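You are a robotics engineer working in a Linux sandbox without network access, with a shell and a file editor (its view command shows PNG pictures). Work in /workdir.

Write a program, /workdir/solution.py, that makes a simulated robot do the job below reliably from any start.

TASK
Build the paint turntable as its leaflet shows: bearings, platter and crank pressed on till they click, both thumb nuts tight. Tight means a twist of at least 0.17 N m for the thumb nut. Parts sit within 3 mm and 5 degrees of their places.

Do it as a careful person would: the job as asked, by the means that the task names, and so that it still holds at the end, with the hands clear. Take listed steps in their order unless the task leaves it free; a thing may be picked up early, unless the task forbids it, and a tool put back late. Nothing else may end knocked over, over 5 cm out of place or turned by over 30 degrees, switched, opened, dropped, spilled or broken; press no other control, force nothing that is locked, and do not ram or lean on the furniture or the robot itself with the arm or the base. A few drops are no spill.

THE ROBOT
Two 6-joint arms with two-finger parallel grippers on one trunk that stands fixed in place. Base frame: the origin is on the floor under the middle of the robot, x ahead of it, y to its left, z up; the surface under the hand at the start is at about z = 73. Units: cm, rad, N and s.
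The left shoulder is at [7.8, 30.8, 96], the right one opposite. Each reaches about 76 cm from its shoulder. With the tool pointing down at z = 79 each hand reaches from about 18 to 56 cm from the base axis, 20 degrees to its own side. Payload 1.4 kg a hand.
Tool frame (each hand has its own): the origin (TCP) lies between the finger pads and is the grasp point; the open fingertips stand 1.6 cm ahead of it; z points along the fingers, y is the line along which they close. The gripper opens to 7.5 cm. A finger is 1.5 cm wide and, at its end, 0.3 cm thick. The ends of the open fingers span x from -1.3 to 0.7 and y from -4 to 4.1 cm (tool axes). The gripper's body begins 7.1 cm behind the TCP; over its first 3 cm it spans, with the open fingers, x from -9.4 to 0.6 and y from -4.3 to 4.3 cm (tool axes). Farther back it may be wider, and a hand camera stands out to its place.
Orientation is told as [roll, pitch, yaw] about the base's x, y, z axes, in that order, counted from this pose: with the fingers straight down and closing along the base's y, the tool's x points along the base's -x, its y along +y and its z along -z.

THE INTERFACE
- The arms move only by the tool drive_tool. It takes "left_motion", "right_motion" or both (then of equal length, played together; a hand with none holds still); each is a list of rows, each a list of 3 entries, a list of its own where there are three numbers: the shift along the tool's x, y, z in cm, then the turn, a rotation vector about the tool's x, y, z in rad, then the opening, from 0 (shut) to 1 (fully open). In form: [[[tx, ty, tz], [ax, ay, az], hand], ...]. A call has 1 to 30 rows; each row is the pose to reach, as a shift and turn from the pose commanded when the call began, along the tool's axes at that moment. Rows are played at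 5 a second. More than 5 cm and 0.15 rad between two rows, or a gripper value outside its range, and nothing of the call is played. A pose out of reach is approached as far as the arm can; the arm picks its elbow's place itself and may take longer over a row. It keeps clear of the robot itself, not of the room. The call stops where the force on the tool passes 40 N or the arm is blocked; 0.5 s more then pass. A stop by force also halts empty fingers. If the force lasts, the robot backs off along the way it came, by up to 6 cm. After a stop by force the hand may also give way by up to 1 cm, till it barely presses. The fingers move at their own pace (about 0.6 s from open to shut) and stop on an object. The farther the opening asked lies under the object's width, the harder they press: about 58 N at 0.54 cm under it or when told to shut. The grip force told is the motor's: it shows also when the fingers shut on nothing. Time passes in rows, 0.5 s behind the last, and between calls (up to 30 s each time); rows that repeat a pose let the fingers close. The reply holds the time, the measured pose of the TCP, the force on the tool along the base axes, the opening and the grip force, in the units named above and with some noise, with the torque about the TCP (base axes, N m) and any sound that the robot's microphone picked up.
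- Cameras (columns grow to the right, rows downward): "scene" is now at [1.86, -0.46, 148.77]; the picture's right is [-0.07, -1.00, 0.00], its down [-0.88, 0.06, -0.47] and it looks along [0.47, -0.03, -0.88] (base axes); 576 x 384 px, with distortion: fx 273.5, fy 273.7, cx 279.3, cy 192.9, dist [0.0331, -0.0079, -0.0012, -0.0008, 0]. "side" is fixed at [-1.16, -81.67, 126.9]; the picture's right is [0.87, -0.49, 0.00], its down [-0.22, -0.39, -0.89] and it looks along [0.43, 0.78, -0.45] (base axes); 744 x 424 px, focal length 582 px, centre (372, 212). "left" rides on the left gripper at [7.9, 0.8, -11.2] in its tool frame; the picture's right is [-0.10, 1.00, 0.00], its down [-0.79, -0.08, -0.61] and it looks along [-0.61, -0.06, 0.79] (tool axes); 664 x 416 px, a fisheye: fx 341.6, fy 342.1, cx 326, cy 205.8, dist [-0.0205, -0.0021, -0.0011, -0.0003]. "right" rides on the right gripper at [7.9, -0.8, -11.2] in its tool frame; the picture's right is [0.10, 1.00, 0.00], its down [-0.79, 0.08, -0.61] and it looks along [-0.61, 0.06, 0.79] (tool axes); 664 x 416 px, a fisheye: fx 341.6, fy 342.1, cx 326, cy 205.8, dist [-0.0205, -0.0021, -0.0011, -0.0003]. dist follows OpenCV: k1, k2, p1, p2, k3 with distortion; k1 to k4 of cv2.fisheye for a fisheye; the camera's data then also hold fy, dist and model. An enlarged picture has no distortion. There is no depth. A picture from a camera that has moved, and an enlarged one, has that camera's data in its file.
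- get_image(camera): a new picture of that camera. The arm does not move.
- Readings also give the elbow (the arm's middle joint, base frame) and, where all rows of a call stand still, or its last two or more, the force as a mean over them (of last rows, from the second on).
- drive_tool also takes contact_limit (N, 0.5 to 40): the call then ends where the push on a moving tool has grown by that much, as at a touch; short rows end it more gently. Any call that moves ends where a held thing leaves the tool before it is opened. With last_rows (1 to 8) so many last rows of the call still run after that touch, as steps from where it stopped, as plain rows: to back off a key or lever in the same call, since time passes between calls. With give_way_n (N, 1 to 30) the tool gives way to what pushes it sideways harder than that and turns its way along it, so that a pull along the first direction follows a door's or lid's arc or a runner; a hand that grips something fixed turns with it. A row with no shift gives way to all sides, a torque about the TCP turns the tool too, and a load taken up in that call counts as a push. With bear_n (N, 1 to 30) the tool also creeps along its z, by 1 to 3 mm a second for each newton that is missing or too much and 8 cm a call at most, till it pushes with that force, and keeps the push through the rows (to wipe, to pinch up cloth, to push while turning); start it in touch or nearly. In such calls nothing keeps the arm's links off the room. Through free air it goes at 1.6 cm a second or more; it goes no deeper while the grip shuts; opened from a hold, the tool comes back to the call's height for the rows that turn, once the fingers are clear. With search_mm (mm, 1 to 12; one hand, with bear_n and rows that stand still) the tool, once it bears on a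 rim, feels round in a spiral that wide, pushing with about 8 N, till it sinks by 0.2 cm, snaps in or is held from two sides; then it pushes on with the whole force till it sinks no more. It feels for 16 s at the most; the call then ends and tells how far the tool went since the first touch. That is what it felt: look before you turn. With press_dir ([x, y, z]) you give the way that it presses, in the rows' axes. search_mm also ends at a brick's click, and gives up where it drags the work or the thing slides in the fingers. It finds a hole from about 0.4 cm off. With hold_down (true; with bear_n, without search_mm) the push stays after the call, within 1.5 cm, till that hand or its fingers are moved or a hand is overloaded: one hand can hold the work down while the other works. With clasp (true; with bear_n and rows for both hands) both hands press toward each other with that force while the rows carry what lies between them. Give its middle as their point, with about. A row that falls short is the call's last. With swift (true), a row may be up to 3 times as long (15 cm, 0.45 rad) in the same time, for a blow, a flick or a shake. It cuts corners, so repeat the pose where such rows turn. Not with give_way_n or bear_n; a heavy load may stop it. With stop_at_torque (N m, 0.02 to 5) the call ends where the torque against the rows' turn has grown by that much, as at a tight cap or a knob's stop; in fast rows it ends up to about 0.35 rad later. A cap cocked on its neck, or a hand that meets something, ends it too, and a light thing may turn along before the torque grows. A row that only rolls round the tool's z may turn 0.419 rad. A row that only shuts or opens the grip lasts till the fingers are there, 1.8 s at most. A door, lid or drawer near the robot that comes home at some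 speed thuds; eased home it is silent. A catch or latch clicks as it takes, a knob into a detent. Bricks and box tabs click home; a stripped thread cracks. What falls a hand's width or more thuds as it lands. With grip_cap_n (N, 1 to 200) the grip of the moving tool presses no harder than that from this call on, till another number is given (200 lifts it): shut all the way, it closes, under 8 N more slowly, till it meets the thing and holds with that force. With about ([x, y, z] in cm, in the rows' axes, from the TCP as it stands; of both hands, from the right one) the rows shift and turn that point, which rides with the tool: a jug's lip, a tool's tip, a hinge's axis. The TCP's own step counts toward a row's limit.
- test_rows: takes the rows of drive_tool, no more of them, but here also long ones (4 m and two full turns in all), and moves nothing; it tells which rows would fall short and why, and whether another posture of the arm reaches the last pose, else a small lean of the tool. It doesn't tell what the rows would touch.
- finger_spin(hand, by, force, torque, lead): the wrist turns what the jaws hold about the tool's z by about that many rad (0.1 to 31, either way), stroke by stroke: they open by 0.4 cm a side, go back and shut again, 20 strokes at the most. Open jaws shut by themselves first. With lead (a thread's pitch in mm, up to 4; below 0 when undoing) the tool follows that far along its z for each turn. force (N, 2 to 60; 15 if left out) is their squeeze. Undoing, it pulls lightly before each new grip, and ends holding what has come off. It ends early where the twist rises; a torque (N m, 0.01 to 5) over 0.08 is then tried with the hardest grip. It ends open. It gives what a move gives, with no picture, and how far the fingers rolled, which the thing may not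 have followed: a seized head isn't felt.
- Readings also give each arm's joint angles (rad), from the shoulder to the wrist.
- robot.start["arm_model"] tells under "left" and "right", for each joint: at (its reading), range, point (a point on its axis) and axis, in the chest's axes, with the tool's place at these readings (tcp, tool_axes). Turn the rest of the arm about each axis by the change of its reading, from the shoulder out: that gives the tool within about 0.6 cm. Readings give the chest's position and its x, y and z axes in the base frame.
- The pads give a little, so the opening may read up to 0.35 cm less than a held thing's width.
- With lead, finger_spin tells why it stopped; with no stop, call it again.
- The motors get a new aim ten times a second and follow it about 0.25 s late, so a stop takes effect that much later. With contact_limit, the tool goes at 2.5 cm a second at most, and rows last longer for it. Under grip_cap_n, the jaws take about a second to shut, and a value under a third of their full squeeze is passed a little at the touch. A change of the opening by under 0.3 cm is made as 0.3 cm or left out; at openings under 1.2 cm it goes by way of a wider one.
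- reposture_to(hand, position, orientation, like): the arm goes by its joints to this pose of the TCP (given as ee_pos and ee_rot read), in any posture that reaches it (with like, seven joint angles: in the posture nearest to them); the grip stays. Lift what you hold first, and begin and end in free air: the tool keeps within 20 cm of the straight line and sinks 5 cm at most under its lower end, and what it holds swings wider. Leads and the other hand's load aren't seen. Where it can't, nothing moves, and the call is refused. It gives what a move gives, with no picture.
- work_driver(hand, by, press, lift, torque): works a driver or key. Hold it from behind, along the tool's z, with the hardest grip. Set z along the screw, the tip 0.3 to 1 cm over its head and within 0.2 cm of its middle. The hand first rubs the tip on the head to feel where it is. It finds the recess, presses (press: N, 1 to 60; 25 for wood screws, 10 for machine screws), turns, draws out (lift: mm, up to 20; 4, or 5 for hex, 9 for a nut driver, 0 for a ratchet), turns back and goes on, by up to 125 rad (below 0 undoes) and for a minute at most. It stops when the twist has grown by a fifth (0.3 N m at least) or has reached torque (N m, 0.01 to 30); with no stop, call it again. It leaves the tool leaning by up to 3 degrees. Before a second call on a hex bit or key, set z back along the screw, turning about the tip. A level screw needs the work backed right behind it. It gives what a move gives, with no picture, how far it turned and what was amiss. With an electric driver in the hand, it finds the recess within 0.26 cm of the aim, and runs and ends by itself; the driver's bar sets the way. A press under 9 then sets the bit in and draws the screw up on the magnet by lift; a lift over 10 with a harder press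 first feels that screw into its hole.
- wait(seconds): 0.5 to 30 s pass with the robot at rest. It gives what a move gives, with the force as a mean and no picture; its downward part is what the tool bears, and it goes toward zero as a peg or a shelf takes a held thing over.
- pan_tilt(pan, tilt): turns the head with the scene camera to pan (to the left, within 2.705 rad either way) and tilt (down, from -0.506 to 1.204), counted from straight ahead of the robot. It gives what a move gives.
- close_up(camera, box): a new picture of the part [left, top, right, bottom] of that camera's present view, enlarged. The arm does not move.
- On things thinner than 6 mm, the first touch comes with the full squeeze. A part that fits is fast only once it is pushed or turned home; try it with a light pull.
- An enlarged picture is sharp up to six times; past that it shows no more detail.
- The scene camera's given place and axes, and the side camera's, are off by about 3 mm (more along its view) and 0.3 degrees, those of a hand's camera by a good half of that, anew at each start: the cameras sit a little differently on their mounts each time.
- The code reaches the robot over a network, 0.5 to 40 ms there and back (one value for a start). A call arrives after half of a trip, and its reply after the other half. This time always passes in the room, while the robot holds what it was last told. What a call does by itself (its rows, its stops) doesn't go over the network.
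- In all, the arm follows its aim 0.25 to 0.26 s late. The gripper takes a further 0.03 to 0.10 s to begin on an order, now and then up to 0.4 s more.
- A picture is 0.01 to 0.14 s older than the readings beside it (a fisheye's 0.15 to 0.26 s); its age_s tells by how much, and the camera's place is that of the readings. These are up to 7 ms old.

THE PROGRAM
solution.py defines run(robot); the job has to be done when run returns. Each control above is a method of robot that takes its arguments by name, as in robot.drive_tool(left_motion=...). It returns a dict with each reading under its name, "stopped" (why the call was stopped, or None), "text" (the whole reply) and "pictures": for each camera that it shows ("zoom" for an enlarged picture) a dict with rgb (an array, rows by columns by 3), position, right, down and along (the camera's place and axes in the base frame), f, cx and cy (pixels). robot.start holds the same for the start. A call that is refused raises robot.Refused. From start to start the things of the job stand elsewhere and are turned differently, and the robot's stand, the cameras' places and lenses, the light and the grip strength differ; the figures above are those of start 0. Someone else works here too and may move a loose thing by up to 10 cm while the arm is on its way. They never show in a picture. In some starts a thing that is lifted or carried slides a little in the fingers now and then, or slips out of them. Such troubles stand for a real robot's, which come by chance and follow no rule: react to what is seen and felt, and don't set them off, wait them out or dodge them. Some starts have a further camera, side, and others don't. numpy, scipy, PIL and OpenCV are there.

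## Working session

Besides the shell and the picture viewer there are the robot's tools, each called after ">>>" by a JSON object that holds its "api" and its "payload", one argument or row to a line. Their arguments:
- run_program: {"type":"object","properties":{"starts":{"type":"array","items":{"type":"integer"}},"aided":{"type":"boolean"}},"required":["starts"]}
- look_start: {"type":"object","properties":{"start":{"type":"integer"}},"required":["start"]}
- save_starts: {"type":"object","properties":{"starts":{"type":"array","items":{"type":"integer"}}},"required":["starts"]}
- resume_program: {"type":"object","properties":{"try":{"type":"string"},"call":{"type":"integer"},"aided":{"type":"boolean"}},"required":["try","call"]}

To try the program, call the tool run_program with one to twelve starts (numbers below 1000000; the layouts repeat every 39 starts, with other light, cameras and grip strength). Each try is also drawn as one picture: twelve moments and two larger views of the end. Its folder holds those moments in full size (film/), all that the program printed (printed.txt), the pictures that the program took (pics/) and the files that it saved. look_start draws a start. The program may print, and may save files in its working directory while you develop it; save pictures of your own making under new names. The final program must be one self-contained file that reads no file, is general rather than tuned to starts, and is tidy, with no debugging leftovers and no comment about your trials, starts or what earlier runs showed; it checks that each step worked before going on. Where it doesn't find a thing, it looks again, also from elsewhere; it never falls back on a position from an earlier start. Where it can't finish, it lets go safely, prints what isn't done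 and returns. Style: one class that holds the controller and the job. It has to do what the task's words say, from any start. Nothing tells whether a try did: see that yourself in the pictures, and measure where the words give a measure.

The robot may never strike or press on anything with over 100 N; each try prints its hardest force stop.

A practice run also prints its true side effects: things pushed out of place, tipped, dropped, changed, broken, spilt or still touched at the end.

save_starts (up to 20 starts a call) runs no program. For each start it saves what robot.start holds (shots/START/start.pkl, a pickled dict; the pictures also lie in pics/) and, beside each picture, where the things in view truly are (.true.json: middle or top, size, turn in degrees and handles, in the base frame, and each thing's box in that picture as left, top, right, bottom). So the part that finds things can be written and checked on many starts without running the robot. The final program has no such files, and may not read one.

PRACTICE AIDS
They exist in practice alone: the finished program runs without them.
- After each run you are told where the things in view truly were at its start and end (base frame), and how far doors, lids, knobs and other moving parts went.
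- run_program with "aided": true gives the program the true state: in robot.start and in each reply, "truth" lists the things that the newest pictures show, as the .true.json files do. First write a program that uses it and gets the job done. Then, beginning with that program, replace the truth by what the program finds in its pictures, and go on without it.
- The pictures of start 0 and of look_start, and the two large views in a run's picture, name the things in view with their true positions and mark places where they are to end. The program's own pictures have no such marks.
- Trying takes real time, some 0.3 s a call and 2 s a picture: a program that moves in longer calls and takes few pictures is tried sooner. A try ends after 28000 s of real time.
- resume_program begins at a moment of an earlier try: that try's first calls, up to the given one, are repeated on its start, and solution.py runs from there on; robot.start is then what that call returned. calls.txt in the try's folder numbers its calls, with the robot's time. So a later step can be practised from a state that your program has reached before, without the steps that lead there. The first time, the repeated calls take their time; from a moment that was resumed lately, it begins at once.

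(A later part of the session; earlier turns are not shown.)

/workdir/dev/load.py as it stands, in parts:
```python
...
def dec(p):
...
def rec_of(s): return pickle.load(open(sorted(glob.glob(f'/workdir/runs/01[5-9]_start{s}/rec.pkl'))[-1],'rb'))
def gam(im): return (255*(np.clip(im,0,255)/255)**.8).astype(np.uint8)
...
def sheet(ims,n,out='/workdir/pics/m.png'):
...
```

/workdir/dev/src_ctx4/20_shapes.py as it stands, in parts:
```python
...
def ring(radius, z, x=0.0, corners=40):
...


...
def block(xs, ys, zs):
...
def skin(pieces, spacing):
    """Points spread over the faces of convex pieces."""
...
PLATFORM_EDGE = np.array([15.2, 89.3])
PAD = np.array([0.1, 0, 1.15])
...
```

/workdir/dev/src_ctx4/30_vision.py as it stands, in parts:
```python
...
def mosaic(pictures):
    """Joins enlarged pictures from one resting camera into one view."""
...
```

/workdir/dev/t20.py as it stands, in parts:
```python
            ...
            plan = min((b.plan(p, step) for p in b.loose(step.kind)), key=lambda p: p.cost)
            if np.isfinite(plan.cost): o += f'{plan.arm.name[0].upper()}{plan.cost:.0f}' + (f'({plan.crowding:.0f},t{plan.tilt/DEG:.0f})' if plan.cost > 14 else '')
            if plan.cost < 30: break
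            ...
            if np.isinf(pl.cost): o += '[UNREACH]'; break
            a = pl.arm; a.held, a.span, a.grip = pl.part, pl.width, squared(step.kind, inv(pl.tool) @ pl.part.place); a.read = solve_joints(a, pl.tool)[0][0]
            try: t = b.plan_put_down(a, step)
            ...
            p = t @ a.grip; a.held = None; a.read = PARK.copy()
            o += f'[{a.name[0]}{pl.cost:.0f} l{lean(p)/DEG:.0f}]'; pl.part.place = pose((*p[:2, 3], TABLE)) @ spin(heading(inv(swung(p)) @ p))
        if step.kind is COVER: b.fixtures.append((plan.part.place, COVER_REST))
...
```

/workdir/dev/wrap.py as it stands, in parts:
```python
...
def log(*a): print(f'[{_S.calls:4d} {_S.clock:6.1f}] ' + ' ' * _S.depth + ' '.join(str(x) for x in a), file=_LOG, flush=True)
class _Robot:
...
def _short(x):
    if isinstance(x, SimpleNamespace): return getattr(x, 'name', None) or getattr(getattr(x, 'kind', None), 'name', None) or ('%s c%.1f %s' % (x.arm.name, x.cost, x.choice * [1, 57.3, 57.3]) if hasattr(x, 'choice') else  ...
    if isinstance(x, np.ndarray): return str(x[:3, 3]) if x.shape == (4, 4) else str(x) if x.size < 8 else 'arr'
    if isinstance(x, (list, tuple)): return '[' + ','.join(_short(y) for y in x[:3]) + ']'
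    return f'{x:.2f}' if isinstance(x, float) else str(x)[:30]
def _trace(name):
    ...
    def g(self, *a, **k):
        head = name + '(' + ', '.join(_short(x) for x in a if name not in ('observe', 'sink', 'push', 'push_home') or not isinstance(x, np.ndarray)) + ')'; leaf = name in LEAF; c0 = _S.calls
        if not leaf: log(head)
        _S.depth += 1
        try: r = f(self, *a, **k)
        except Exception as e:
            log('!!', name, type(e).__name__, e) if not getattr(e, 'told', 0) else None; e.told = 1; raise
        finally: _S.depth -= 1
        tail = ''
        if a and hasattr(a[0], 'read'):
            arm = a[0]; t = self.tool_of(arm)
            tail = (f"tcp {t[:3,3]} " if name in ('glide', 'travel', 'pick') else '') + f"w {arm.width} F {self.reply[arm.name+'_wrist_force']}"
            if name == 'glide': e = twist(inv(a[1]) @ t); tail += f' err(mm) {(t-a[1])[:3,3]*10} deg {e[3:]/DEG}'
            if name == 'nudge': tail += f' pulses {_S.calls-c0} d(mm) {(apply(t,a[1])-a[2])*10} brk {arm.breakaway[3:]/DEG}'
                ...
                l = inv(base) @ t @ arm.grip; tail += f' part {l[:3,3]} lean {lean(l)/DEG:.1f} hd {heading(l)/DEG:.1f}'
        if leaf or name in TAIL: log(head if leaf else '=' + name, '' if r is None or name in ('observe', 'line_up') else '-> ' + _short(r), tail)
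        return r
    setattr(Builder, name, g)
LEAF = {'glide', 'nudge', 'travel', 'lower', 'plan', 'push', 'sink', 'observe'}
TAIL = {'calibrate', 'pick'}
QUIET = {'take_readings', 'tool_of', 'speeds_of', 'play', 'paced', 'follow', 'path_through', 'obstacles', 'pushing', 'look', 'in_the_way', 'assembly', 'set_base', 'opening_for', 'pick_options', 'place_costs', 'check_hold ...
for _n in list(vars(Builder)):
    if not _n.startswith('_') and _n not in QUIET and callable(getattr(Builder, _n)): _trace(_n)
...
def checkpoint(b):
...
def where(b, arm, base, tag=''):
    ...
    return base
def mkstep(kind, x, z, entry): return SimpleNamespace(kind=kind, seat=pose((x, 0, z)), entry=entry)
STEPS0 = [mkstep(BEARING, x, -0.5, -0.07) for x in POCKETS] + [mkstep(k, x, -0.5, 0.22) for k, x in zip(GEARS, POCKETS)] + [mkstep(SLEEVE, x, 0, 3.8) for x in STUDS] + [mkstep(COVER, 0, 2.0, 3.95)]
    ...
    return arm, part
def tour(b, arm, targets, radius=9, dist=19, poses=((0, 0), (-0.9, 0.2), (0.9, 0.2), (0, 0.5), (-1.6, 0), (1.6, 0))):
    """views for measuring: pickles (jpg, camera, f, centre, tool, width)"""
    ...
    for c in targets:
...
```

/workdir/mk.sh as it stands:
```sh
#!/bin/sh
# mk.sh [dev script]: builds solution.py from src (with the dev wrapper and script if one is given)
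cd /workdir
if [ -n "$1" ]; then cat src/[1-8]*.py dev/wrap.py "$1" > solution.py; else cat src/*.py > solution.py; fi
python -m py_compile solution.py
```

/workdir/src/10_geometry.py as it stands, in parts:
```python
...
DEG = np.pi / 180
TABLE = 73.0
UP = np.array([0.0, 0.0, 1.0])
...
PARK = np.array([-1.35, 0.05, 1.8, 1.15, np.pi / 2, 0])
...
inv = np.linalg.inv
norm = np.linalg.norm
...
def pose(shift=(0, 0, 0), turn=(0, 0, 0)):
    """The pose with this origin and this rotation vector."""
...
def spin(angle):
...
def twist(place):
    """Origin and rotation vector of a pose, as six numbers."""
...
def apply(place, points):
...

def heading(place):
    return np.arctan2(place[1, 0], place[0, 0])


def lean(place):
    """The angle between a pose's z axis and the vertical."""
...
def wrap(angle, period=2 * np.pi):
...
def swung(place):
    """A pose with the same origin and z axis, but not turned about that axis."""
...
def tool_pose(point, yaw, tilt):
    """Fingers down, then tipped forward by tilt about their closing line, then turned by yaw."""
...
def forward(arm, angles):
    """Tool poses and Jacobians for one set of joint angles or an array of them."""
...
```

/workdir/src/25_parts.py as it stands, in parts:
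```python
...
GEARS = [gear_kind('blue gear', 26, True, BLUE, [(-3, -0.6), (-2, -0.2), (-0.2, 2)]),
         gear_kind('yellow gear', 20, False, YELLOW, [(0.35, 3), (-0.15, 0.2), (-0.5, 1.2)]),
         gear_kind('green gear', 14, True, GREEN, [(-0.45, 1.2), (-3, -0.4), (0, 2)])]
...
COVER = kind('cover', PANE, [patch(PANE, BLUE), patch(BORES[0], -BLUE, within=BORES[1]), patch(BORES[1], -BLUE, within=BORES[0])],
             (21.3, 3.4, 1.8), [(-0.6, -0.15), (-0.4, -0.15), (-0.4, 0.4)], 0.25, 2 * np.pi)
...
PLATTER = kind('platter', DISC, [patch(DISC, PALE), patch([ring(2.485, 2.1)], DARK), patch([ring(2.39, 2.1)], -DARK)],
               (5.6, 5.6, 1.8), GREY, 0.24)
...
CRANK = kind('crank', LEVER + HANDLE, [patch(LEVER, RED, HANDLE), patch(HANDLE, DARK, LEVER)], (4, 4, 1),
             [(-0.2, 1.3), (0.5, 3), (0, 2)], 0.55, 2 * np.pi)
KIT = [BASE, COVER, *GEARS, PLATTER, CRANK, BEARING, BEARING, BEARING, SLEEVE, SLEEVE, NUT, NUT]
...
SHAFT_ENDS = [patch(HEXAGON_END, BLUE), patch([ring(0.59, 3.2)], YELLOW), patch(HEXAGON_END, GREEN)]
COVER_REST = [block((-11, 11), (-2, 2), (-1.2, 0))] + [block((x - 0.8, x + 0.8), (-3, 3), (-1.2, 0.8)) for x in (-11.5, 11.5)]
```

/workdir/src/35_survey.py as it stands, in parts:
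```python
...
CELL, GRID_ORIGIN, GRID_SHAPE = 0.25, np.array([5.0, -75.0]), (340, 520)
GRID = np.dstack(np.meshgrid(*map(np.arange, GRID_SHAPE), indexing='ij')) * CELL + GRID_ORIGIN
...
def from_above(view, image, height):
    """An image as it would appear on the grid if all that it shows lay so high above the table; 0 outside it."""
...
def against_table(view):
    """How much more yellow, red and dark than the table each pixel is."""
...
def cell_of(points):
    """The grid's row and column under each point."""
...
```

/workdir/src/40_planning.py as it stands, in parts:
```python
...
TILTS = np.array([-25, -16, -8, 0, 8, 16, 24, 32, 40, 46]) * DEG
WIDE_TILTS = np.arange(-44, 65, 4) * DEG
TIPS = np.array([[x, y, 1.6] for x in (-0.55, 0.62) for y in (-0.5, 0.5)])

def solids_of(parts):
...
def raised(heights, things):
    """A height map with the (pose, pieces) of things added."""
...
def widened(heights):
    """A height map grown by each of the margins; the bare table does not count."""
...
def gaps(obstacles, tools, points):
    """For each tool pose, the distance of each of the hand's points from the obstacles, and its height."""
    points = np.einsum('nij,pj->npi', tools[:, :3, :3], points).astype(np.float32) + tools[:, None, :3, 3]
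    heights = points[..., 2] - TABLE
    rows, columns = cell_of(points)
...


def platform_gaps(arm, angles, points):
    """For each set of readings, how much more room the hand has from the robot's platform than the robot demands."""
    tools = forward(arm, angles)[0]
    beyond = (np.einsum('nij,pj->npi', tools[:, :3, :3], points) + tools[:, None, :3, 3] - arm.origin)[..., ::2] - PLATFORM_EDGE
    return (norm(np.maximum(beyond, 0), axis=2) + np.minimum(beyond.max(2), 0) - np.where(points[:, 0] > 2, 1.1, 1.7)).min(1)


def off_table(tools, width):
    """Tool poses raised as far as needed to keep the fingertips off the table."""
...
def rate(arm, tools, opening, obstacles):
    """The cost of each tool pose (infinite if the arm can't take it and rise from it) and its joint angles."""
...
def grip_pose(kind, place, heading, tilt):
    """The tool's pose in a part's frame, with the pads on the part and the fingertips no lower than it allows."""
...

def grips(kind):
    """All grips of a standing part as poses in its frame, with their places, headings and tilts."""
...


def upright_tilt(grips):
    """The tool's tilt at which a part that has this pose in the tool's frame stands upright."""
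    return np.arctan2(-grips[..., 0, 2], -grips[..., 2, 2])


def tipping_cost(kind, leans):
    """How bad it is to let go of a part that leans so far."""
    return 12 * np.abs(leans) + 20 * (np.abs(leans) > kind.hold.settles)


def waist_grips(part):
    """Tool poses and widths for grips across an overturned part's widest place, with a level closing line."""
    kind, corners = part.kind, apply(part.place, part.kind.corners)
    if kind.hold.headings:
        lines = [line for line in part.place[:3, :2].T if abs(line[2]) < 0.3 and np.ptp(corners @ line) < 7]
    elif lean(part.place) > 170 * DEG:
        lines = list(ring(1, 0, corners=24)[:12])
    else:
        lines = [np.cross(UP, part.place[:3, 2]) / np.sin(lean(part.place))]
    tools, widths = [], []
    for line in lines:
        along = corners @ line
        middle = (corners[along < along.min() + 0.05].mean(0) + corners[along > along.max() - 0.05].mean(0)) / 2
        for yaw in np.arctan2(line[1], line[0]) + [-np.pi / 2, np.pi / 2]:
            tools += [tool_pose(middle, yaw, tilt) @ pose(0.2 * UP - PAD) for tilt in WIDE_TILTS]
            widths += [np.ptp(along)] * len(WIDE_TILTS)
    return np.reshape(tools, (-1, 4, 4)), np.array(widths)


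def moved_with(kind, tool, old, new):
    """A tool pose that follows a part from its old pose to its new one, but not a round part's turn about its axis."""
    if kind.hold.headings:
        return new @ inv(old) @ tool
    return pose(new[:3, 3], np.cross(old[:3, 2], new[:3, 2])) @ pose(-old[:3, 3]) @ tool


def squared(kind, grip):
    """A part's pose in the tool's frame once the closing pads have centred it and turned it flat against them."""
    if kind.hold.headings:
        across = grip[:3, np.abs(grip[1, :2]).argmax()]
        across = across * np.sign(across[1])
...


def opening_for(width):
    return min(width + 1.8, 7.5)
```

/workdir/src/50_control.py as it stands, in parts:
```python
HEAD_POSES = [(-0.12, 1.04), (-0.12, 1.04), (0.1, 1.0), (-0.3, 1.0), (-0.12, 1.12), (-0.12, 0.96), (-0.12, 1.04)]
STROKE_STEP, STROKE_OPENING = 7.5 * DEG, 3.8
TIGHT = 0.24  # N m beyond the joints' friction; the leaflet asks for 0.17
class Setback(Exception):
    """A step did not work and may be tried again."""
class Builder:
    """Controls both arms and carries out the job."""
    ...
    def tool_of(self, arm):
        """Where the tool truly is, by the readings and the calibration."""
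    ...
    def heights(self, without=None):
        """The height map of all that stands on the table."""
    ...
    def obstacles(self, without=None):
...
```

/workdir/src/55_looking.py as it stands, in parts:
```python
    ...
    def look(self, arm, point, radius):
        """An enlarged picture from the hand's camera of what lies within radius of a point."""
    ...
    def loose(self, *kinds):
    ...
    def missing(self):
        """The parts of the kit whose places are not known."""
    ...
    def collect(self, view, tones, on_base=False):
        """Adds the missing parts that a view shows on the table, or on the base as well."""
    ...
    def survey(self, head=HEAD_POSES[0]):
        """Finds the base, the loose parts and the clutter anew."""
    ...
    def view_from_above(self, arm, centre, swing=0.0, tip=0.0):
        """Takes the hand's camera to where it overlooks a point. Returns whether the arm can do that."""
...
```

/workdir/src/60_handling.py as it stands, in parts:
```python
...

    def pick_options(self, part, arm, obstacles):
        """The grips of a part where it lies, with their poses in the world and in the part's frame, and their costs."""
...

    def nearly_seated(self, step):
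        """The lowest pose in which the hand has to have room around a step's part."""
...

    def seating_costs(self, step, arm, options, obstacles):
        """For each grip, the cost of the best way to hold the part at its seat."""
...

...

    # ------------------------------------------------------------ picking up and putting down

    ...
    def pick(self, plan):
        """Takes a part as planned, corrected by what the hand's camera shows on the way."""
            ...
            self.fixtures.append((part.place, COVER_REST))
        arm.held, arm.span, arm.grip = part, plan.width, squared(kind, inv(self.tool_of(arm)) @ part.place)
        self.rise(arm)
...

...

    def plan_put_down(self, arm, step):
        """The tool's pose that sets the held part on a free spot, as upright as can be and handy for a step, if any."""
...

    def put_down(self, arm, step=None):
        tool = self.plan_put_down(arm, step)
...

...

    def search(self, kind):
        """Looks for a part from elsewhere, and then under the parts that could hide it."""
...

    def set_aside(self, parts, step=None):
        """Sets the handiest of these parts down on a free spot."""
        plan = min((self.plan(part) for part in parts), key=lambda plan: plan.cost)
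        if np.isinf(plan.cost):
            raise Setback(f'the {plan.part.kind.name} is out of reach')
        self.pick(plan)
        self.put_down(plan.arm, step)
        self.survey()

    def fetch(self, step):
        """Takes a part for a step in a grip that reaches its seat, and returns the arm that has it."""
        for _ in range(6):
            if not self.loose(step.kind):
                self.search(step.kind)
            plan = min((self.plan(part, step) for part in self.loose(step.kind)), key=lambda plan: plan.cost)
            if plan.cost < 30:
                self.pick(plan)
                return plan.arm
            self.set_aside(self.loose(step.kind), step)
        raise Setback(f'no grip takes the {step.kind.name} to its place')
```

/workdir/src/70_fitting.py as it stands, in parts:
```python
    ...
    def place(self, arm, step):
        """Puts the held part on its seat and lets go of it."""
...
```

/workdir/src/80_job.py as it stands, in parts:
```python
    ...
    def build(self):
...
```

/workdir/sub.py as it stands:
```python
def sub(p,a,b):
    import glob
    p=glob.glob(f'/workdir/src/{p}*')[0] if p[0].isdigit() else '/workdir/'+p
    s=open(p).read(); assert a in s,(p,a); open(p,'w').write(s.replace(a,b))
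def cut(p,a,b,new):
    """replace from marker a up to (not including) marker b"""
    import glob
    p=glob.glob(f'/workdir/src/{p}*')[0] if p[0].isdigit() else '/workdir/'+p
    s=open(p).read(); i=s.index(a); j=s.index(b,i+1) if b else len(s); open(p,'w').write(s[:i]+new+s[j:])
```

```bash
cd /workdir && cat > dev/t21.py <<'E'
exec(open('/workdir/dev/load.py').read())
class R:
    def __init__(s, st): s.start = st
def builder(s):
    st = pickle.load(open(f'/workdir/shots/{s}/start.pkl', 'rb')); st.setdefault('text', ''); b = Builder(R(st))
    P, b.clutter, b.bare = pickle.load(open(f'/workdir/dev/sv{s}.pkl', 'rb')); P = [SimpleNamespace(kind=KIT[k], place=p, seat=None) for k, p in P]; b.base, b.parts = P[0], P[1:]
    for a in b.arms: a.read = PARK.copy()
    return b
if __name__ == '__main__':
  ims = []
  for s, kind in [(0, GEARS[1])] + [(s, CRANK) for s in (0, 1, 2, 4, 5, 9, 10)]:
    b = builder(s); p, = b.loose(kind)
    if kind is CRANK: b.parts = [p]
    print(s, p.place[:3, 3], 'z', p.place[:3, 2], 'x', p.place[:3, 0])
    for a in b.arms:
        o = b.pick_options(p, a, b.obstacles(p))
        if kind is CRANK: print('  ', a.name[0], ' '.join(f'{t/DEG:.0f}:{c:.0f}' for t, c in zip(o.tilts, o.costs) if np.isfinite(c) and abs(t) < 91 * DEG))
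    v = mosaic([dec(q) for q in rec_of(s)['tiles']]); im = gam(from_above(v, v.image, 0.5)); h = b.heights(p); im[h > 0] = im[h > 0] // 2 + np.uint8([0, 100, 0]); im[h > 2] //= 2
    r, c = cell_of(p.place[:3, 3]); im = np.pad(im, ((50, 50), (50, 50), (0, 0)))[r:r + 100, c:c + 100][::-1, ::-1]; ims.append(cv2.resize(im, None, fx=2.5, fy=2.5))
  sheet(ims, 4)
E
python dev/t21.py
```

```text
0 [55.68 -7.31 73.18] z [ 0.45 -0.08  0.89] x [ 0.29  0.95 -0.07]
0 [38.94 -0.54 74.  ] z [ 0.94 -0.34  0.  ] x [ 0.34  0.94 -0.07]
   r 74:4 78:2 82:1 86:1 90:1 -90:3
   l 82:8 86:2 90:1
1 [ 46.43 -12.43  74.01] z [ 0.91 -0.42 -0.01] x [ 0.42  0.91 -0.05]
   r 79:6 83:2 87:1 91:1
   l 
2 [ 36.27 -21.83  74.01] z [ 1.    0.02 -0.01] x [-0.02  1.   -0.09]
   r 58:50 62:2 66:1 70:1 74:1 78:1 82:1 86:1 90:1
   l 
4 [ 38.03 -29.19  74.02] z [ 0.37  0.93 -0.01] x [-0.92  0.37 -0.11]
   r 46:86 50:69 54:57 58:48 62:2 66:1 70:1 74:1 78:1 82:1 86:1 90:1 -90:1 -86:2 -82:2 -78:3
   l -26:57
5 [ 56.69 -37.21  74.  ] z [-0.22  0.98  0.01] x [-0.97 -0.22 -0.1 ]
   r 46:96 50:80 54:69 58:61 62:56 66:52 70:49 74:4 78:48 82:48 86:48 90:48 -90:59 -86:57 -82:55 -78:53 -74:51 -70:49 -66:48 -62:5 -58:4 -54:1 -50:1 -46:1 -42:47 -38:48 -34:51 -30:52 -26:55
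   l 
9 [ 28.04 -38.72  74.  ] z [ 0.93 -0.37  0.01] x [ 0.37  0.93 -0.05]
   r 46:108 50:94 54:86 58:77 62:72 66:67 70:65 74:62 78:59 82:57 86:56 90:55
   l 
10 [ 66.95 -46.59  74.01] z [0.58 0.81 0.  ] x [-0.81  0.58 -0.11]
   r 
   l 
```

View /workdir/pics/m.png

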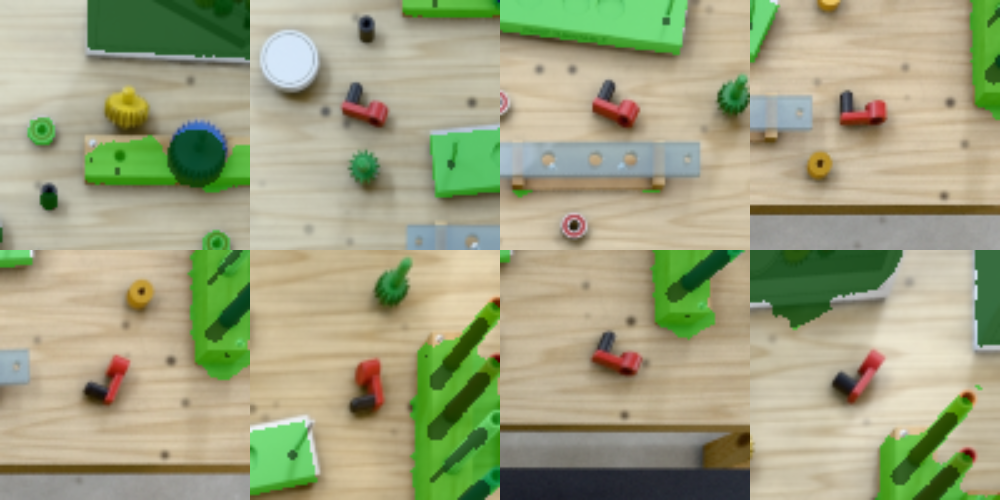

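```bash
cd /workdir && python - <<'E'
from sub import *
cut('25', "COVER_REST =", None, "COVER_REST = [block((-8, 8), (-2.8, 2.8), (-1.2, 0.3))]\n")
cut('40', "def upright_tilt", "def moved_with", '''def upright_tilt(grips):
    """The tool's tilt at which a part that has this pose in the tool's frame stands most upright."""
    return np.arctan2(-grips[..., 0, 2], -grips[..., 2, 2])


def least_lean(grips):
    """The least lean with which a part in this grip can be set down on the table."""
    tilts = np.clip(upright_tilt(grips), -24 * DEG, 42 * DEG)
    return np.arccos(np.clip(-grips[..., 0, 2] * np.sin(tilts) - grips[..., 2, 2] * np.cos(tilts), -1, 1))


def overturned(part):
    return lean(part.place) > part.kind.hold.settles + 5 * DEG


def standing_grips(part):
    """Tool poses and widths for the grips in which a part is put on its seat."""
    kind = part.kind
    holds = [grip_pose(kind, place, heading, tilt) for place in kind.hold.places
             for heading in kind.hold.headings or np.arange(24) * 15 * DEG for tilt in TILTS]
    frame = part.place if kind.hold.headings else swung(part.place)
    return [] if overturned(part) else [(frame @ hold, kind.hold.width) for hold in holds]


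def lying_grips(part):
    """Tool poses and widths for grips across a part that does not stand, with a level closing line."""
    kind, axes = part.kind, part.place[:3, :3].T
    if kind is CRANK:
        spans = [(line, (x, 0, 0.8), width) for line, x, width in zip(axes, (1.23, 0, 0), (4.46, 2, 1.6)) if abs(line[2]) < 0.3]
    elif kind is COVER:
        spans = [(line, (0, 0, 0.4), width) for line, width in zip(axes[1:], (3.2, 0.8)) if abs(line[2]) < 0.3]
    else:
        radii = norm(kind.corners[:, :2], axis=1)
        middle = 0, 0, kind.corners[radii > radii.max() - 0.02, 2].mean()
        lines = ring(1, 0, corners=24)[:12] if abs(axes[2, 2]) > 0.98 else [np.cross(UP, axes[2])]
        spans = [(line, middle, 2 * radii.max()) for line in lines]
    return [(tool_pose(apply(part.place, middle), np.arctan2(line[1], line[0]) + side, tilt) @ pose(0.2 * UP - PAD), width)
            for line, middle, width in spans * (lean(part.place) > 12 * DEG) for side in (-np.pi / 2, np.pi / 2)
            for tilt in np.arange(-28, 57, 4) * DEG]


''')
cut('40', "def grips(kind):", "def upright_tilt", "")
sub('40', "WIDE_TILTS = np.arange(-44, 65, 4) * DEG\n", "")
cut('40', "def squared", "def opening_for", '''def squared(kind, grip, pivot):
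    """A part's pose in the tool's frame once the pads have centred its pivot and turned it flat against them."""
    if kind.hold.headings:
        across = grip[:3, np.abs(grip[1, :3]).argmax()]
        across = across * np.sign(across[1])
    else:
        across, pivot = np.array([0, 1, 0]) - grip[1, 2] * grip[:3, 2], pivot * UP
    pivot = apply(grip, pivot)
    return pose(pivot * [1, 0, 1], np.cross(across / norm(across), [0, 1, 0])) @ pose(-pivot) @ grip


''')
sub('60', "squared(kind, inv(self.tool_of(arm)) @ part.place)", "squared(kind, inv(self.tool_of(arm)) @ part.place, apply(inv(planned) @ plan.tool, PAD))")
cut('60', "    def pick_options", "    def nearly_seated", "")
cut('60', "    def seating_costs", "    # ------------------------------------------------------------ picking", '''    def seating_costs(self, step, arm, grips, obstacles):
        """For each grip, the cost of the best way to hold the part at its seat."""
        kind, goal = step.kind, self.nearly_seated(step)
        if kind is COVER:
            return rate(arm, goal @ inv(grips), kind.hold.width + 1, obstacles)[0] + np.abs(inv(grips)[:, 0, 3]).clip(1.5) - 1.5
        holds = np.array([spin(turn) @ grip_pose(kind, kind.hold.places[0], (kind.hold.headings or [0])[0], tilt)
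                          for tilt in TILTS for turn in np.arange(24) * 15 * DEG])
        costs = rate(arm, goal @ holds, kind.hold.width + 1, obstacles)[0].reshape(len(TILTS), -1).min(1)
        return costs[np.abs(upright_tilt(grips)[:, None] - TILTS).argmin(1)]

    def plan(self, part, step=None):
        """The cheapest arm and grip that take a part straight to a step's seat, or else to a spot on the table."""
        best, obstacles = SimpleNamespace(part=part, cost=np.inf), self.obstacles(part)
        options = standing_grips(part) + ([] if step else lying_grips(part))
        for width in {width for _, width in options}:
            tools = np.array([tool for tool, each in options if each == width])
            grips, tools = inv(tools) @ part.place, off_table(tools, opening_for(width))
            for arm in self.arms:
                costs, angles = rate(arm, tools, opening_for(width), obstacles)
                costs += 0.3 * norm(angles - arm.read, axis=1)
                if not step:
                    leans = least_lean(grips)
                    costs += np.where(leans < part.kind.hold.settles, 10 * leans, 16 + 10 * leans * (lean(part.place) > 160 * DEG))
                    costs += (np.arccos(-tools[:, 2, 2]) / 0.6) ** 2
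                elif np.isfinite(costs.min()):
                    costs += self.seating_costs(step, arm, grips, obstacles) + (upright_tilt(grips) / 0.3) ** 2
                k = costs.argmin()
                if costs[k] < best.cost:
                    best = SimpleNamespace(part=part, cost=costs[k], arm=arm, tool=tools[k], width=width)
        return best

''')
cut('60', "    def plan_put_down", "    def put_down", '''    def put_down_poses(self, arm, away):
        """Tool poses that set the held part on free spots, and their costs; away rules out the spot that it came from.

        It is set upright if the grip allows that, on its side if it was upside down, and else as it lay.
        """
        part, kind, tool, heights = arm.held, arm.held.kind, self.tool_of(arm), self.heights()
        taken = raised(np.maximum(heights, ~self.bare), solids_of([part]) * away)
        room = cv2.distanceTransform((taken == 0).astype(np.uint8), cv2.DIST_L2, 5) * CELL
        spots = GRID[::10, ::10][((room > 2.8) & (np.abs(GRID - [41, -5]) < [20, 40]).all(2))[::10, ::10]]
        spots = spots[np.argsort(norm(spots - (tool + self.base.place)[:2, 3] / 2, axis=1))[:70]]
        tilts = np.unique(np.clip(upright_tilt(arm.grip) / DEG, [-8, -20, -26, -34, -44], [24, 36, 43, 50, 58])) * DEG
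        turns = [tool_pose((0, 0, 0), 0, tilt) for tilt in tilts] + [pose(turn=twist(part.place @ inv(arm.grip))[3:])]
        leans = np.array([lean(turn @ arm.grip) for turn in turns])
        tipping = np.where(leans < kind.hold.settles + 2 * DEG, 12 * leans,
                           20 + 40 * np.abs(leans - (88 * DEG if lean(part.place) > 160 * DEG else lean(part.place))))
        turns = np.array([spin(yaw) @ turn for turn in turns for yaw in np.arange(18) * 20 * DEG])
        tools = np.tile(turns, (len(spots), 1, 1, 1))
        tools[..., :2, 3] = spots[:, None] - (turns @ arm.grip @ pose(kind.middle))[:, :2, 3]
        tools[..., 2, 3] = [TABLE - apply(turn @ arm.grip, kind.corners)[:, 2].min() for turn in turns]
        clear = off_table(tools, arm.span + 1)
        around = room[cell_of(carried(clear, apply(arm.grip, skin(kind.bulk, 1.5))))].min(1)
        costs = (10 * (clear[:, 2, 3] - tools[..., 2, 3].ravel()) + np.tile(np.repeat(tipping, 18), len(spots))
                 + 8 * np.exp(-around / 1.5) + 0.1 * norm(clear[:, :2, 3] - tool[:2, 3], axis=1))
        chosen = (around > 1) & (costs < 36)
        return clear[chosen], costs[chosen] + rate(arm, clear[chosen], arm.span + 1, widened(heights))[0]

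    def plan_put_down(self, arm, step):
        """The tool's pose that sets the held part down where it is handy for a step, if there is one."""
        kind, tried, best = arm.held.kind, [], (np.inf, None)
        tools, costs = self.put_down_poses(arm, step is None)
        for k in np.argsort(costs):
            if costs[k] > best[0] - 3 or len(tried) > 30 or np.isinf(costs[k]):
                break
            part = SimpleNamespace(kind=kind, place=tools[k] @ arm.grip)
            if not overturned(part):
                part.place = pose((*part.place[:2, 3], TABLE)) @ spin(heading(inv(swung(part.place)) @ part.place))
            marks = apply(part.place, [[6 * (kind in (COVER, CRANK)), 0, 0], [0, 0, 6]])
            if all(norm(marks - others, axis=1).max() > 5 for others in tried):
                tried.append(marks)
                onward = self.plan(part, None if overturned(part) else step).cost if step else 0
                best = min(best, (costs[k] + min(onward, 100), k))
        if best[1] is None:
            raise Setback(f'there is no room for the {kind.name}')
        return tools[best[1]]

''')
sub('40', '''    points = np.einsum('nij,pj->npi', tools[:, :3, :3], points).astype(np.float32) + tools[:, None, :3, 3]
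    heights''', '''    points = carried(tools, points)
    heights''')
sub('40', '''    tools = forward(arm, angles)[0]
    beyond = (np.einsum('nij,pj->npi', tools[:, :3, :3], points) + tools[:, None, :3, 3] - arm.origin)[..., ::2] - PLATFORM_EDGE
''', '''    beyond = (carried(forward(arm, angles)[0], points) - arm.origin)[..., ::2] - PLATFORM_EDGE
''')
sub('10', "def heading(place)", '''def carried(places, points):
    """The same points in each of an array of poses."""
    places = places.astype(np.float32)
    return points.astype(np.float32) @ places[:, :3, :3].transpose(0, 2, 1) + places[:, None, :3, 3]


def heading(place)''')
cut('60', "    def search(self", None, '''    def set_aside(self, parts, step=None):
        """Sets the handiest of these parts down on a free spot, or first a neighbour that leaves no room for the hand."""
        plan = min((self.plan(part) for part in parts), key=lambda plan: plan.cost)
        if plan.cost > CROWDED:
            others = [self.plan(other) for other in self.loose()
                      if other is not plan.part and norm((other.place - plan.part.place)[:2, 3]) < 7]
            others = [other for other in others if other.cost < CROWDED]
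            if others:
                plan, step = min(others, key=lambda other: norm((other.part.place - plan.part.place)[:2, 3])), None
        if plan.cost > 2 * CROWDED:
            raise Setback(f'the {plan.part.kind.name} is out of reach')
        self.pick(plan)
        self.put_down(plan.arm, step)
        self.survey()
        return plan.part.kind

    def search(self, kind):
        """Looks for a part from above with the hands' cameras, and then under the parts that could hide it."""
        for x, y in ((36, -22), (58, -22), (58, 12), (36, 12)):
            arm = self.arms[y > 0]
            if not self.loose(kind) and self.view_from_above(arm, np.array([x, y, TABLE])):
                view = self.look(arm, [x, y, TABLE], 30)
                for on_base in (False, True):
                    self.collect(view, against_table(view), on_base)
        suspects = [*GEARS, PLATTER]
        while not self.loose(kind):
            parts = [part for part in self.loose() if part.kind in suspects and self.clutter[cell_of(part.place[:3, 3])] == 0]
            if not parts:
                raise Setback(f'no {kind.name} is in sight')
            suspects.remove(self.set_aside([part for part in parts if part.kind in GEARS] or parts))

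    def fetch(self, step):
        """Takes a part for a step in a grip that reaches its seat, and returns the arm that has it."""
        for _ in range(6):
            if not self.loose(step.kind):
                self.search(step.kind)
            plan = min((self.plan(part, step) for part in self.loose(step.kind)), key=lambda plan: plan.cost)
            if plan.cost < 30:
                self.pick(plan)
                return plan.arm
            self.set_aside(self.loose(step.kind), step)
        raise Setback(f'no grip takes the {step.kind.name} to its place')
''')
sub('50', "STROKE_STEP, ", "CROWDED = 45  # a grip that costs more would touch something\nSTROKE_STEP, ")
sub('dev/t20.py', "+ (f'({plan.crowding:.0f},t{plan.tilt/DEG:.0f})' if plan.cost > 14 else '')", "")
sub('dev/t20.py', "squared(step.kind, inv(pl.tool) @ pl.part.place)", "squared(step.kind, inv(pl.tool) @ pl.part.place, apply(inv(pl.part.place) @ pl.tool, PAD))")
sub('dev/t20.py', "pl.part.place = pose(", "pl.part.place = p if lean(p) > step.kind.hold.settles + .09 else pose(")
sub('dev/t20.py', "{a.name[0]}{pl.cost:.0f} l", "{a.name[0]}{pl.cost:.0f} w{pl.width:.1f} l")
E
(python dev/t20.py 0 1 2 3 4 5 6 > dev/a.txt 2>&1 &  python dev/t20.py 7 8 9 10 11 12 21 > dev/b.txt 2>&1; wait); cat dev/a.txt dev/b.txt | sed 's/be[RL][0-9] //g; s/sl[RL][0-9] //g; s/th[^ ]* //g' | cut -c1-230
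```

```text
Traceback (most recent call last):
  File "/workdir/dev/t20.py", line 21, in <module>
    pl = min((b.plan(p) for p in b.loose(step.kind)), key=lambda p: p.cost)
  File "/workdir/dev/t20.py", line 21, in <genexpr>
    pl = min((b.plan(p) for p in b.loose(step.kind)), key=lambda p: p.cost)
              ~~~~~~^^^
  File "cls", line 349, in plan
  File "/workdir/src/40_planning.py", line 123, in lying_grips
    for line, middle, widin spans * (lean(part.place) > 12 * DEG) for side in (-np.pi / 2, np.pi / 2)
                               ~~~~~~^~~~~~~~~~~~~~~~~~~~~~~~~~~~~~~
TypeError: can't multiply sequence by non-int of type 'numpy.bool'
Traceback (most recent call last):
  File "/workdir/dev/t20.py", line 21, in <module>
    pl = min((b.plan(p) for p in b.loose(step.kind)), key=lambda p: p.cost)
  File "/workdir/dev/t20.py", line 21, in <genexpr>
    pl = min((b.plan(p) for p in b.loose(step.kind)), key=lambda p: p.cost)
              ~~~~~~^^^
  File "cls", line 349, in plan
  File "/workdir/src/40_planning.py", line 123, in lying_grips
    for line, middle, widin spans * (lean(part.place) > 12 * DEG) for side in (-np.pi / 2, np.pi / 2)
                               ~~~~~~^~~~~~~~~~~~~~~~~~~~~~~~~~~~~~~
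TypeError: can't multiply sequence by non-int of type 'numpy.bool'
```

```bash
cd /workdir && python - <<'E'
from sub import *
sub('40', "for line, middle, width in spans * (lean(part.place) > 12 * DEG) for side in (-np.pi / 2, np.pi / 2)\n            for tilt in np.arange(-28, 57, 4) * DEG]", "for line, middle, width in spans for side in (-np.pi / 2, np.pi / 2) for tilt in np.arange(-28, 57, 4) * DEG]")
sub('40', "    if kind is CRANK:\n        spans", "    if lean(part.place) < 12 * DEG:\n        return []\n    if kind is CRANK:\n        spans")
sub('60', " + np.abs(inv(grips)[:, 0, 3]).clip(1.5) - 1.5", "")
sub('60', "costs += 0.3 * norm(angles - arm.read, axis=1)\n", "costs += 0.3 * norm(angles - arm.read, axis=1) + (part.kind is COVER) * np.abs(carried(inv(grips), PAD[None])[:, 0, 0])\n")
E
(python dev/t20.py 0 1 2 3 4 5 6 > dev/a.txt 2>&1 &  python dev/t20.py 7 8 9 10 11 12 21 > dev/b.txt 2>&1; wait); cat dev/a.txt dev/b.txt | sed 's/be[RL][0-9] //g; s/sl[RL][0-9] //g; s/th[^ ]* //g' | cut -c1-230
```

```text
0: be- blR2 yeR82[r6 w4.4 l9]R3 grR1 coR2 plL3 cr[r17 w1.6 l90][l6 w4.5 l12]R2 8s
1: blR9 yeL8 grR3 sl[l6 w1.6 l0]R3 coR6 plR5 cr[r17 w4.5 l91][r6 w4.5 l13]R3 7s
2: blR7 yeL7 grL4 coR4 plL7 cr[r6 w4.5 l16]R2 4s
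3: beL10 be- blR3 yeR1 grR6 slL11 coR2 plR2 cr[r6 w4.5 l15]R2 4s
4: be- blR2 yeR2 grR5 coR3 plL4 cr[r17 w1.6 l90][r6 w4.5 l16]R2 6s
5: blR4 yeR2 grR5 coR2 plR8 cr[r17 w1.6 l90][r6 w4.5 l16]R2 6s
6: blR1 yeR1 grR1 coR2 plR1 cr[r6 w4.5 l15]R1 4s
7: blR1 yeR1 grR1 coR2 plL2 cr[r6 w4.5 l15]R2 5s
8: blR1 yeR2 grR4 coR2 plR2 cr[r6 w4.5 l16]R1 4s
9: blR1 yeR3 grR1 coR2 plR6 cr[r17 w1.6 l90][r6 w4.5 l16]R1 6s
10: blR8 yeR2 grR1 coR2 plR4 cr[r19 w1.6 l90][r6 w4.5 l12]R1 7s
11: beL14 blR1 yeR1 grR1 coR2 plR1 cr[r6 w4.5 l16]R1 4s
12: blR2 yeR1 grR1 coR2 plL1 cr[l8 w4.5 l17]R2 4s
21: blR3 yeR1 gr[l10 w3.2 l40]R2 coR2 plL3 cr[r6 w4.5 l11]R1 6s
```

```bash
cd /workdir && python - <<'E'
from sub import *
sub('dev/wrap.py', "    if isinstance(x, SimpleNamespace): return getattr(x, 'name', None) or getattr(getattr(x, 'kind', None), 'name', None) or ('%s c%.1f %s' % (x.arm.name, x.cost, x.choice * [1, 57.3, 57.3]) if hasattr(x, 'choice') else 'ns')",
"""    if isinstance(x, SimpleNamespace) and hasattr(x, 'width') and hasattr(x, 'cost'): return '%s %s c%.1f w%.1f tilt%.0f at %s lean %.0f' % (x.arm.name, x.part.kind.name, x.cost, x.width, np.arccos(-x.tool[2, 2]) / DEG, x.part.place[:3, 3], lean(x.part.place) / DEG)
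    if isinstance(x, SimpleNamespace) and hasattr(x, 'holds'): return '%s c%.1f n%d tilt%.0f' % (x.arm.name, x.cost, len(x.holds), np.arccos(-x.holds[0][2, 2]) / DEG)
    if isinstance(x, SimpleNamespace): return getattr(x, 'name', None) or getattr(getattr(x, 'kind', None), 'name', None) or 'ns'
    if callable(x): return 'f'""")
cut('dev/wrap.py', "LEAF = {", "for _n in list", """LEAF = {'glide', 'nudge', 'travel', 'lower', 'push', 'sink', 'observe', 'plan_strokes', 'twist_on', 'wiggle', 'inspect', 'plan_put_down', 'anchor'}
TAIL = {'calibrate', 'survey', 'collect'}
QUIET = set('take_readings tool_of speeds_of play paced follow path_through obstacles heights pushing look assembly set_base check_hold look_at_work see_grip see_base see_part rise scene_view loose fitted relax settle parked park hover own_fingers missing view_from_above nearly_seated seating_costs plan put_down_poses stroke persist build prepare'.split())
_print = print
def print(*a, **k):
    if 'file' not in k: log('PRINT', *a); a = (f'[{_S.calls}]',) + a
    _print(*a, **k)
""")
sub('dev/wrap.py', "        if leaf or name in TAIL:", """        if name == 'inspect': tail = f'seat {a[1].part.seat[2,3]:.2f} base {r[:3,3]} {heading(r)/DEG:.1f} w {a[0].width}'; r0, r = r, None
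        if name in ('survey', 'collect'): tail = 'missing ' + ','.join(k.name for k in self.missing()) + (f' base {self.base.place[:3,3]} {heading(self.base.place)/DEG:.1f}' if name == 'survey' else '')
        if name == 'carry_out': checkpoint(self)
        if leaf or name in TAIL:""")
sub('dev/wrap.py', "        return r\n    setattr", "        return r0 if name == 'inspect' else r\n    setattr")
cut('dev/wrap.py', "def mkstep", "def tour", "")
sub('dev/wrap.py', "if name in ('glide', 'travel', 'pick')", "if name in ('glide', 'travel', 'wiggle', 'anchor')")
E
cat > dev/x5.py <<'E'
def run(robot):
    t0 = time.time()
    try: Builder(_Robot(robot)).build()
    except Exception: log(traceback.format_exc()); raise
    finally: log('real', round(time.time() - t0), 'cpu', round(time.process_time()), 'rss', __import__('resource').getrusage(0).ru_maxrss // 1000)
E
./mk.sh dev/x5.py; df -h /workdir | tail -1; du -sh runs/030_start12 runs; du -sh runs/030_start12/*/
```

```text
/dev/vda        252G  3.6G   78G   5% /
75M	runs/030_start12
1.7G	runs
3.4M	runs/030_start12/film/
33M	runs/030_start12/pics/
```

>>> {"api": "run_program", "payload": {
  "starts": [12,7]
}}

```text
start 12: the program ran to its end; ended at 1598 s after 1100 calls; force stops 0; side effects: none; picture: runs/035_start12/film.png
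truly, at the start (base frame, cm): turntable base middle [36.6, -10.3, 75.8], turned -84.0 degrees; blue gear middle [52.0, -9.0, 76.0], turned -90.0 degrees; yellow gear middle [47.4, -27.5, 74.7], turned -9.0 degrees; green gear middle [37.5, -27.9, 75.3], turned 158.0 degrees; spacer sleeve middle [51.9, 18.3, 74.0], turned 34.0 degrees; spacer sleeve middle [59.4, 4.9, 74.0], turned -28.0 degrees; clear cover middle [26.9, -8.5, 74.6], turned -89.0 degrees; ball bearing middle [33.9, 11.6, 73.4], turned 151.0 degrees; ball bearing middle [21.7, 7.3, 73.4], turned -113.0 degrees; ball bearing middle [21.2, -2.5, 73.4], turned -124.0 degrees; thumb nut middle [28.0, 10.8, 73.7], turned 15.0 degrees; thumb nut middle [43.5, -17.4, 73.7], turned 87.0 degrees; white platter middle [46.8, 10.8, 74.0], turned 134.0 degrees; red crank middle [46.1, 2.3, 73.9], turned -174.0 degrees; blue pipe middle [31.5, -38.5, 78.1], turned 90.0 degrees; white pipe middle [36.5, -38.5, 78.1], turned 90.0 degrees
truly, at the end (base frame, cm): turntable base middle [40.7, -8.7, 75.8], turned -58.0 degrees; blue gear middle [38.5, -5.1, 76.5], turned -49.0 degrees; yellow gear middle [41.0, -9.0, 75.8], turned 50.0 degrees; green gear middle [42.8, -12.0, 76.5], turned -153.0 degrees; spacer sleeve middle [35.8, -0.7, 75.6], turned -6.0 degrees; spacer sleeve middle [45.7, -16.8, 75.6], turned -16.0 degrees; clear cover middle [40.8, -8.8, 77.0], turned -59.0 degrees; ball bearing middle [38.5, -5.1, 74.5], turned -147.0 degrees; ball bearing middle [40.9, -9.0, 74.5], turned 48.0 degrees; ball bearing middle [42.7, -12.0, 74.5], turned -119.0 degrees; thumb nut middle [45.7, -16.8, 78.1], turned -173.0 degrees; thumb nut middle [35.8, -0.6, 78.1], turned -91.0 degrees; white platter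 middle [38.5, -5.1, 78.7], turned 135.0 degrees; red crank middle [43.9, -12.9, 79.1], turned -38.0 degrees; blue valve middle [28.2, -55.6, 76.2], turned -145.0 degrees; orange valve middle [28.0, -62.8, 76.2], turned -110.0 degrees
[50] Setback: the bearing is not where it was.
[602] Setback: the right arm stopped: stopped in row 6 (right hand): the held thing left the tool; the commanded pose is now the measured one.
[626] Setback: the base is not where it was.
[651] Setback: the right arm stopped: stopped in row 6 (right hand): the held thing left the tool; the commanded pose is now the measured one.
[675] Setback: the right arm stopped: stopped in row 6 (right hand): the held thing left the tool; the commanded pose is now the measured one.
[1100] The turntable is built.

start 7: the program ran to its end; ended at 1502 s after 1050 calls; force stops 0; side effects: none; picture: runs/035_start7/film.png
truly, at the start (base frame, cm): turntable base middle [38.5, -12.3, 75.8], turned -91.0 degrees; blue gear middle [47.1, -21.3, 75.3], turned 150.0 degrees; yellow gear middle [35.6, 9.8, 74.7], turned 8.0 degrees; green gear middle [30.5, -29.2, 75.3], turned -7.0 degrees; spacer sleeve middle [38.5, 2.4, 74.0], turned -60.0 degrees; spacer sleeve middle [27.1, 2.3, 74.0], turned 114.0 degrees; clear cover middle [27.0, -14.3, 74.6], turned -90.0 degrees; ball bearing middle [27.1, 7.8, 73.4], turned -138.0 degrees; ball bearing middle [31.4, -3.6, 73.4], turned 24.0 degrees; ball bearing middle [33.7, 3.6, 73.4], turned 40.0 degrees; thumb nut middle [21.5, -10.3, 73.7], turned 71.0 degrees; thumb nut middle [47.1, -31.0, 73.7], turned -54.0 degrees; white platter middle [48.8, 6.8, 74.0], turned 88.0 degrees; red crank middle [53.3, -30.8, 73.9], turned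 -67.0 degrees; blue pipe middle [31.5, -43.5, 78.1], turned 90.0 degrees; white pipe middle [36.5, -43.5, 78.1], turned 90.0 degrees
truly, at the end (base frame, cm): turntable base middle [37.5, -12.4, 75.8], turned -94.0 degrees; blue gear middle [37.8, -8.1, 76.5], turned 146.0 degrees; yellow gear middle [37.5, -12.8, 75.8], turned 53.0 degrees; green gear middle [37.3, -16.2, 76.5], turned -84.0 degrees; spacer sleeve middle [36.8, -21.8, 75.6], turned 16.0 degrees; spacer sleeve middle [38.2, -2.9, 75.6], turned 162.0 degrees; clear cover middle [37.5, -12.4, 77.0], turned -94.0 degrees; ball bearing middle [37.3, -16.2, 74.5], turned 171.0 degrees; ball bearing middle [37.5, -12.8, 74.5], turned 16.0 degrees; ball bearing middle [37.8, -8.1, 74.5], turned -52.0 degrees; thumb nut middle [36.9, -21.8, 78.1], turned 39.0 degrees; thumb nut middle [38.2, -2.9, 78.1], turned 24.0 degrees; white platter middle [37.8, -8.1, 78.7], turned -150.0 degrees; red crank middle [37.4, -17.5, 79.1], turned -85.0 degrees; blue valve middle [28.2, -60.6, 76.2], turned -145.0 degrees; stop cap middle [29.5, -54.0, 74.5], turned 90.0 degrees
[379] Setback: the sleeve is not where it was.
[861] Setback: a pose lies beyond the left arm.
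[1050] The turntable is built.
```

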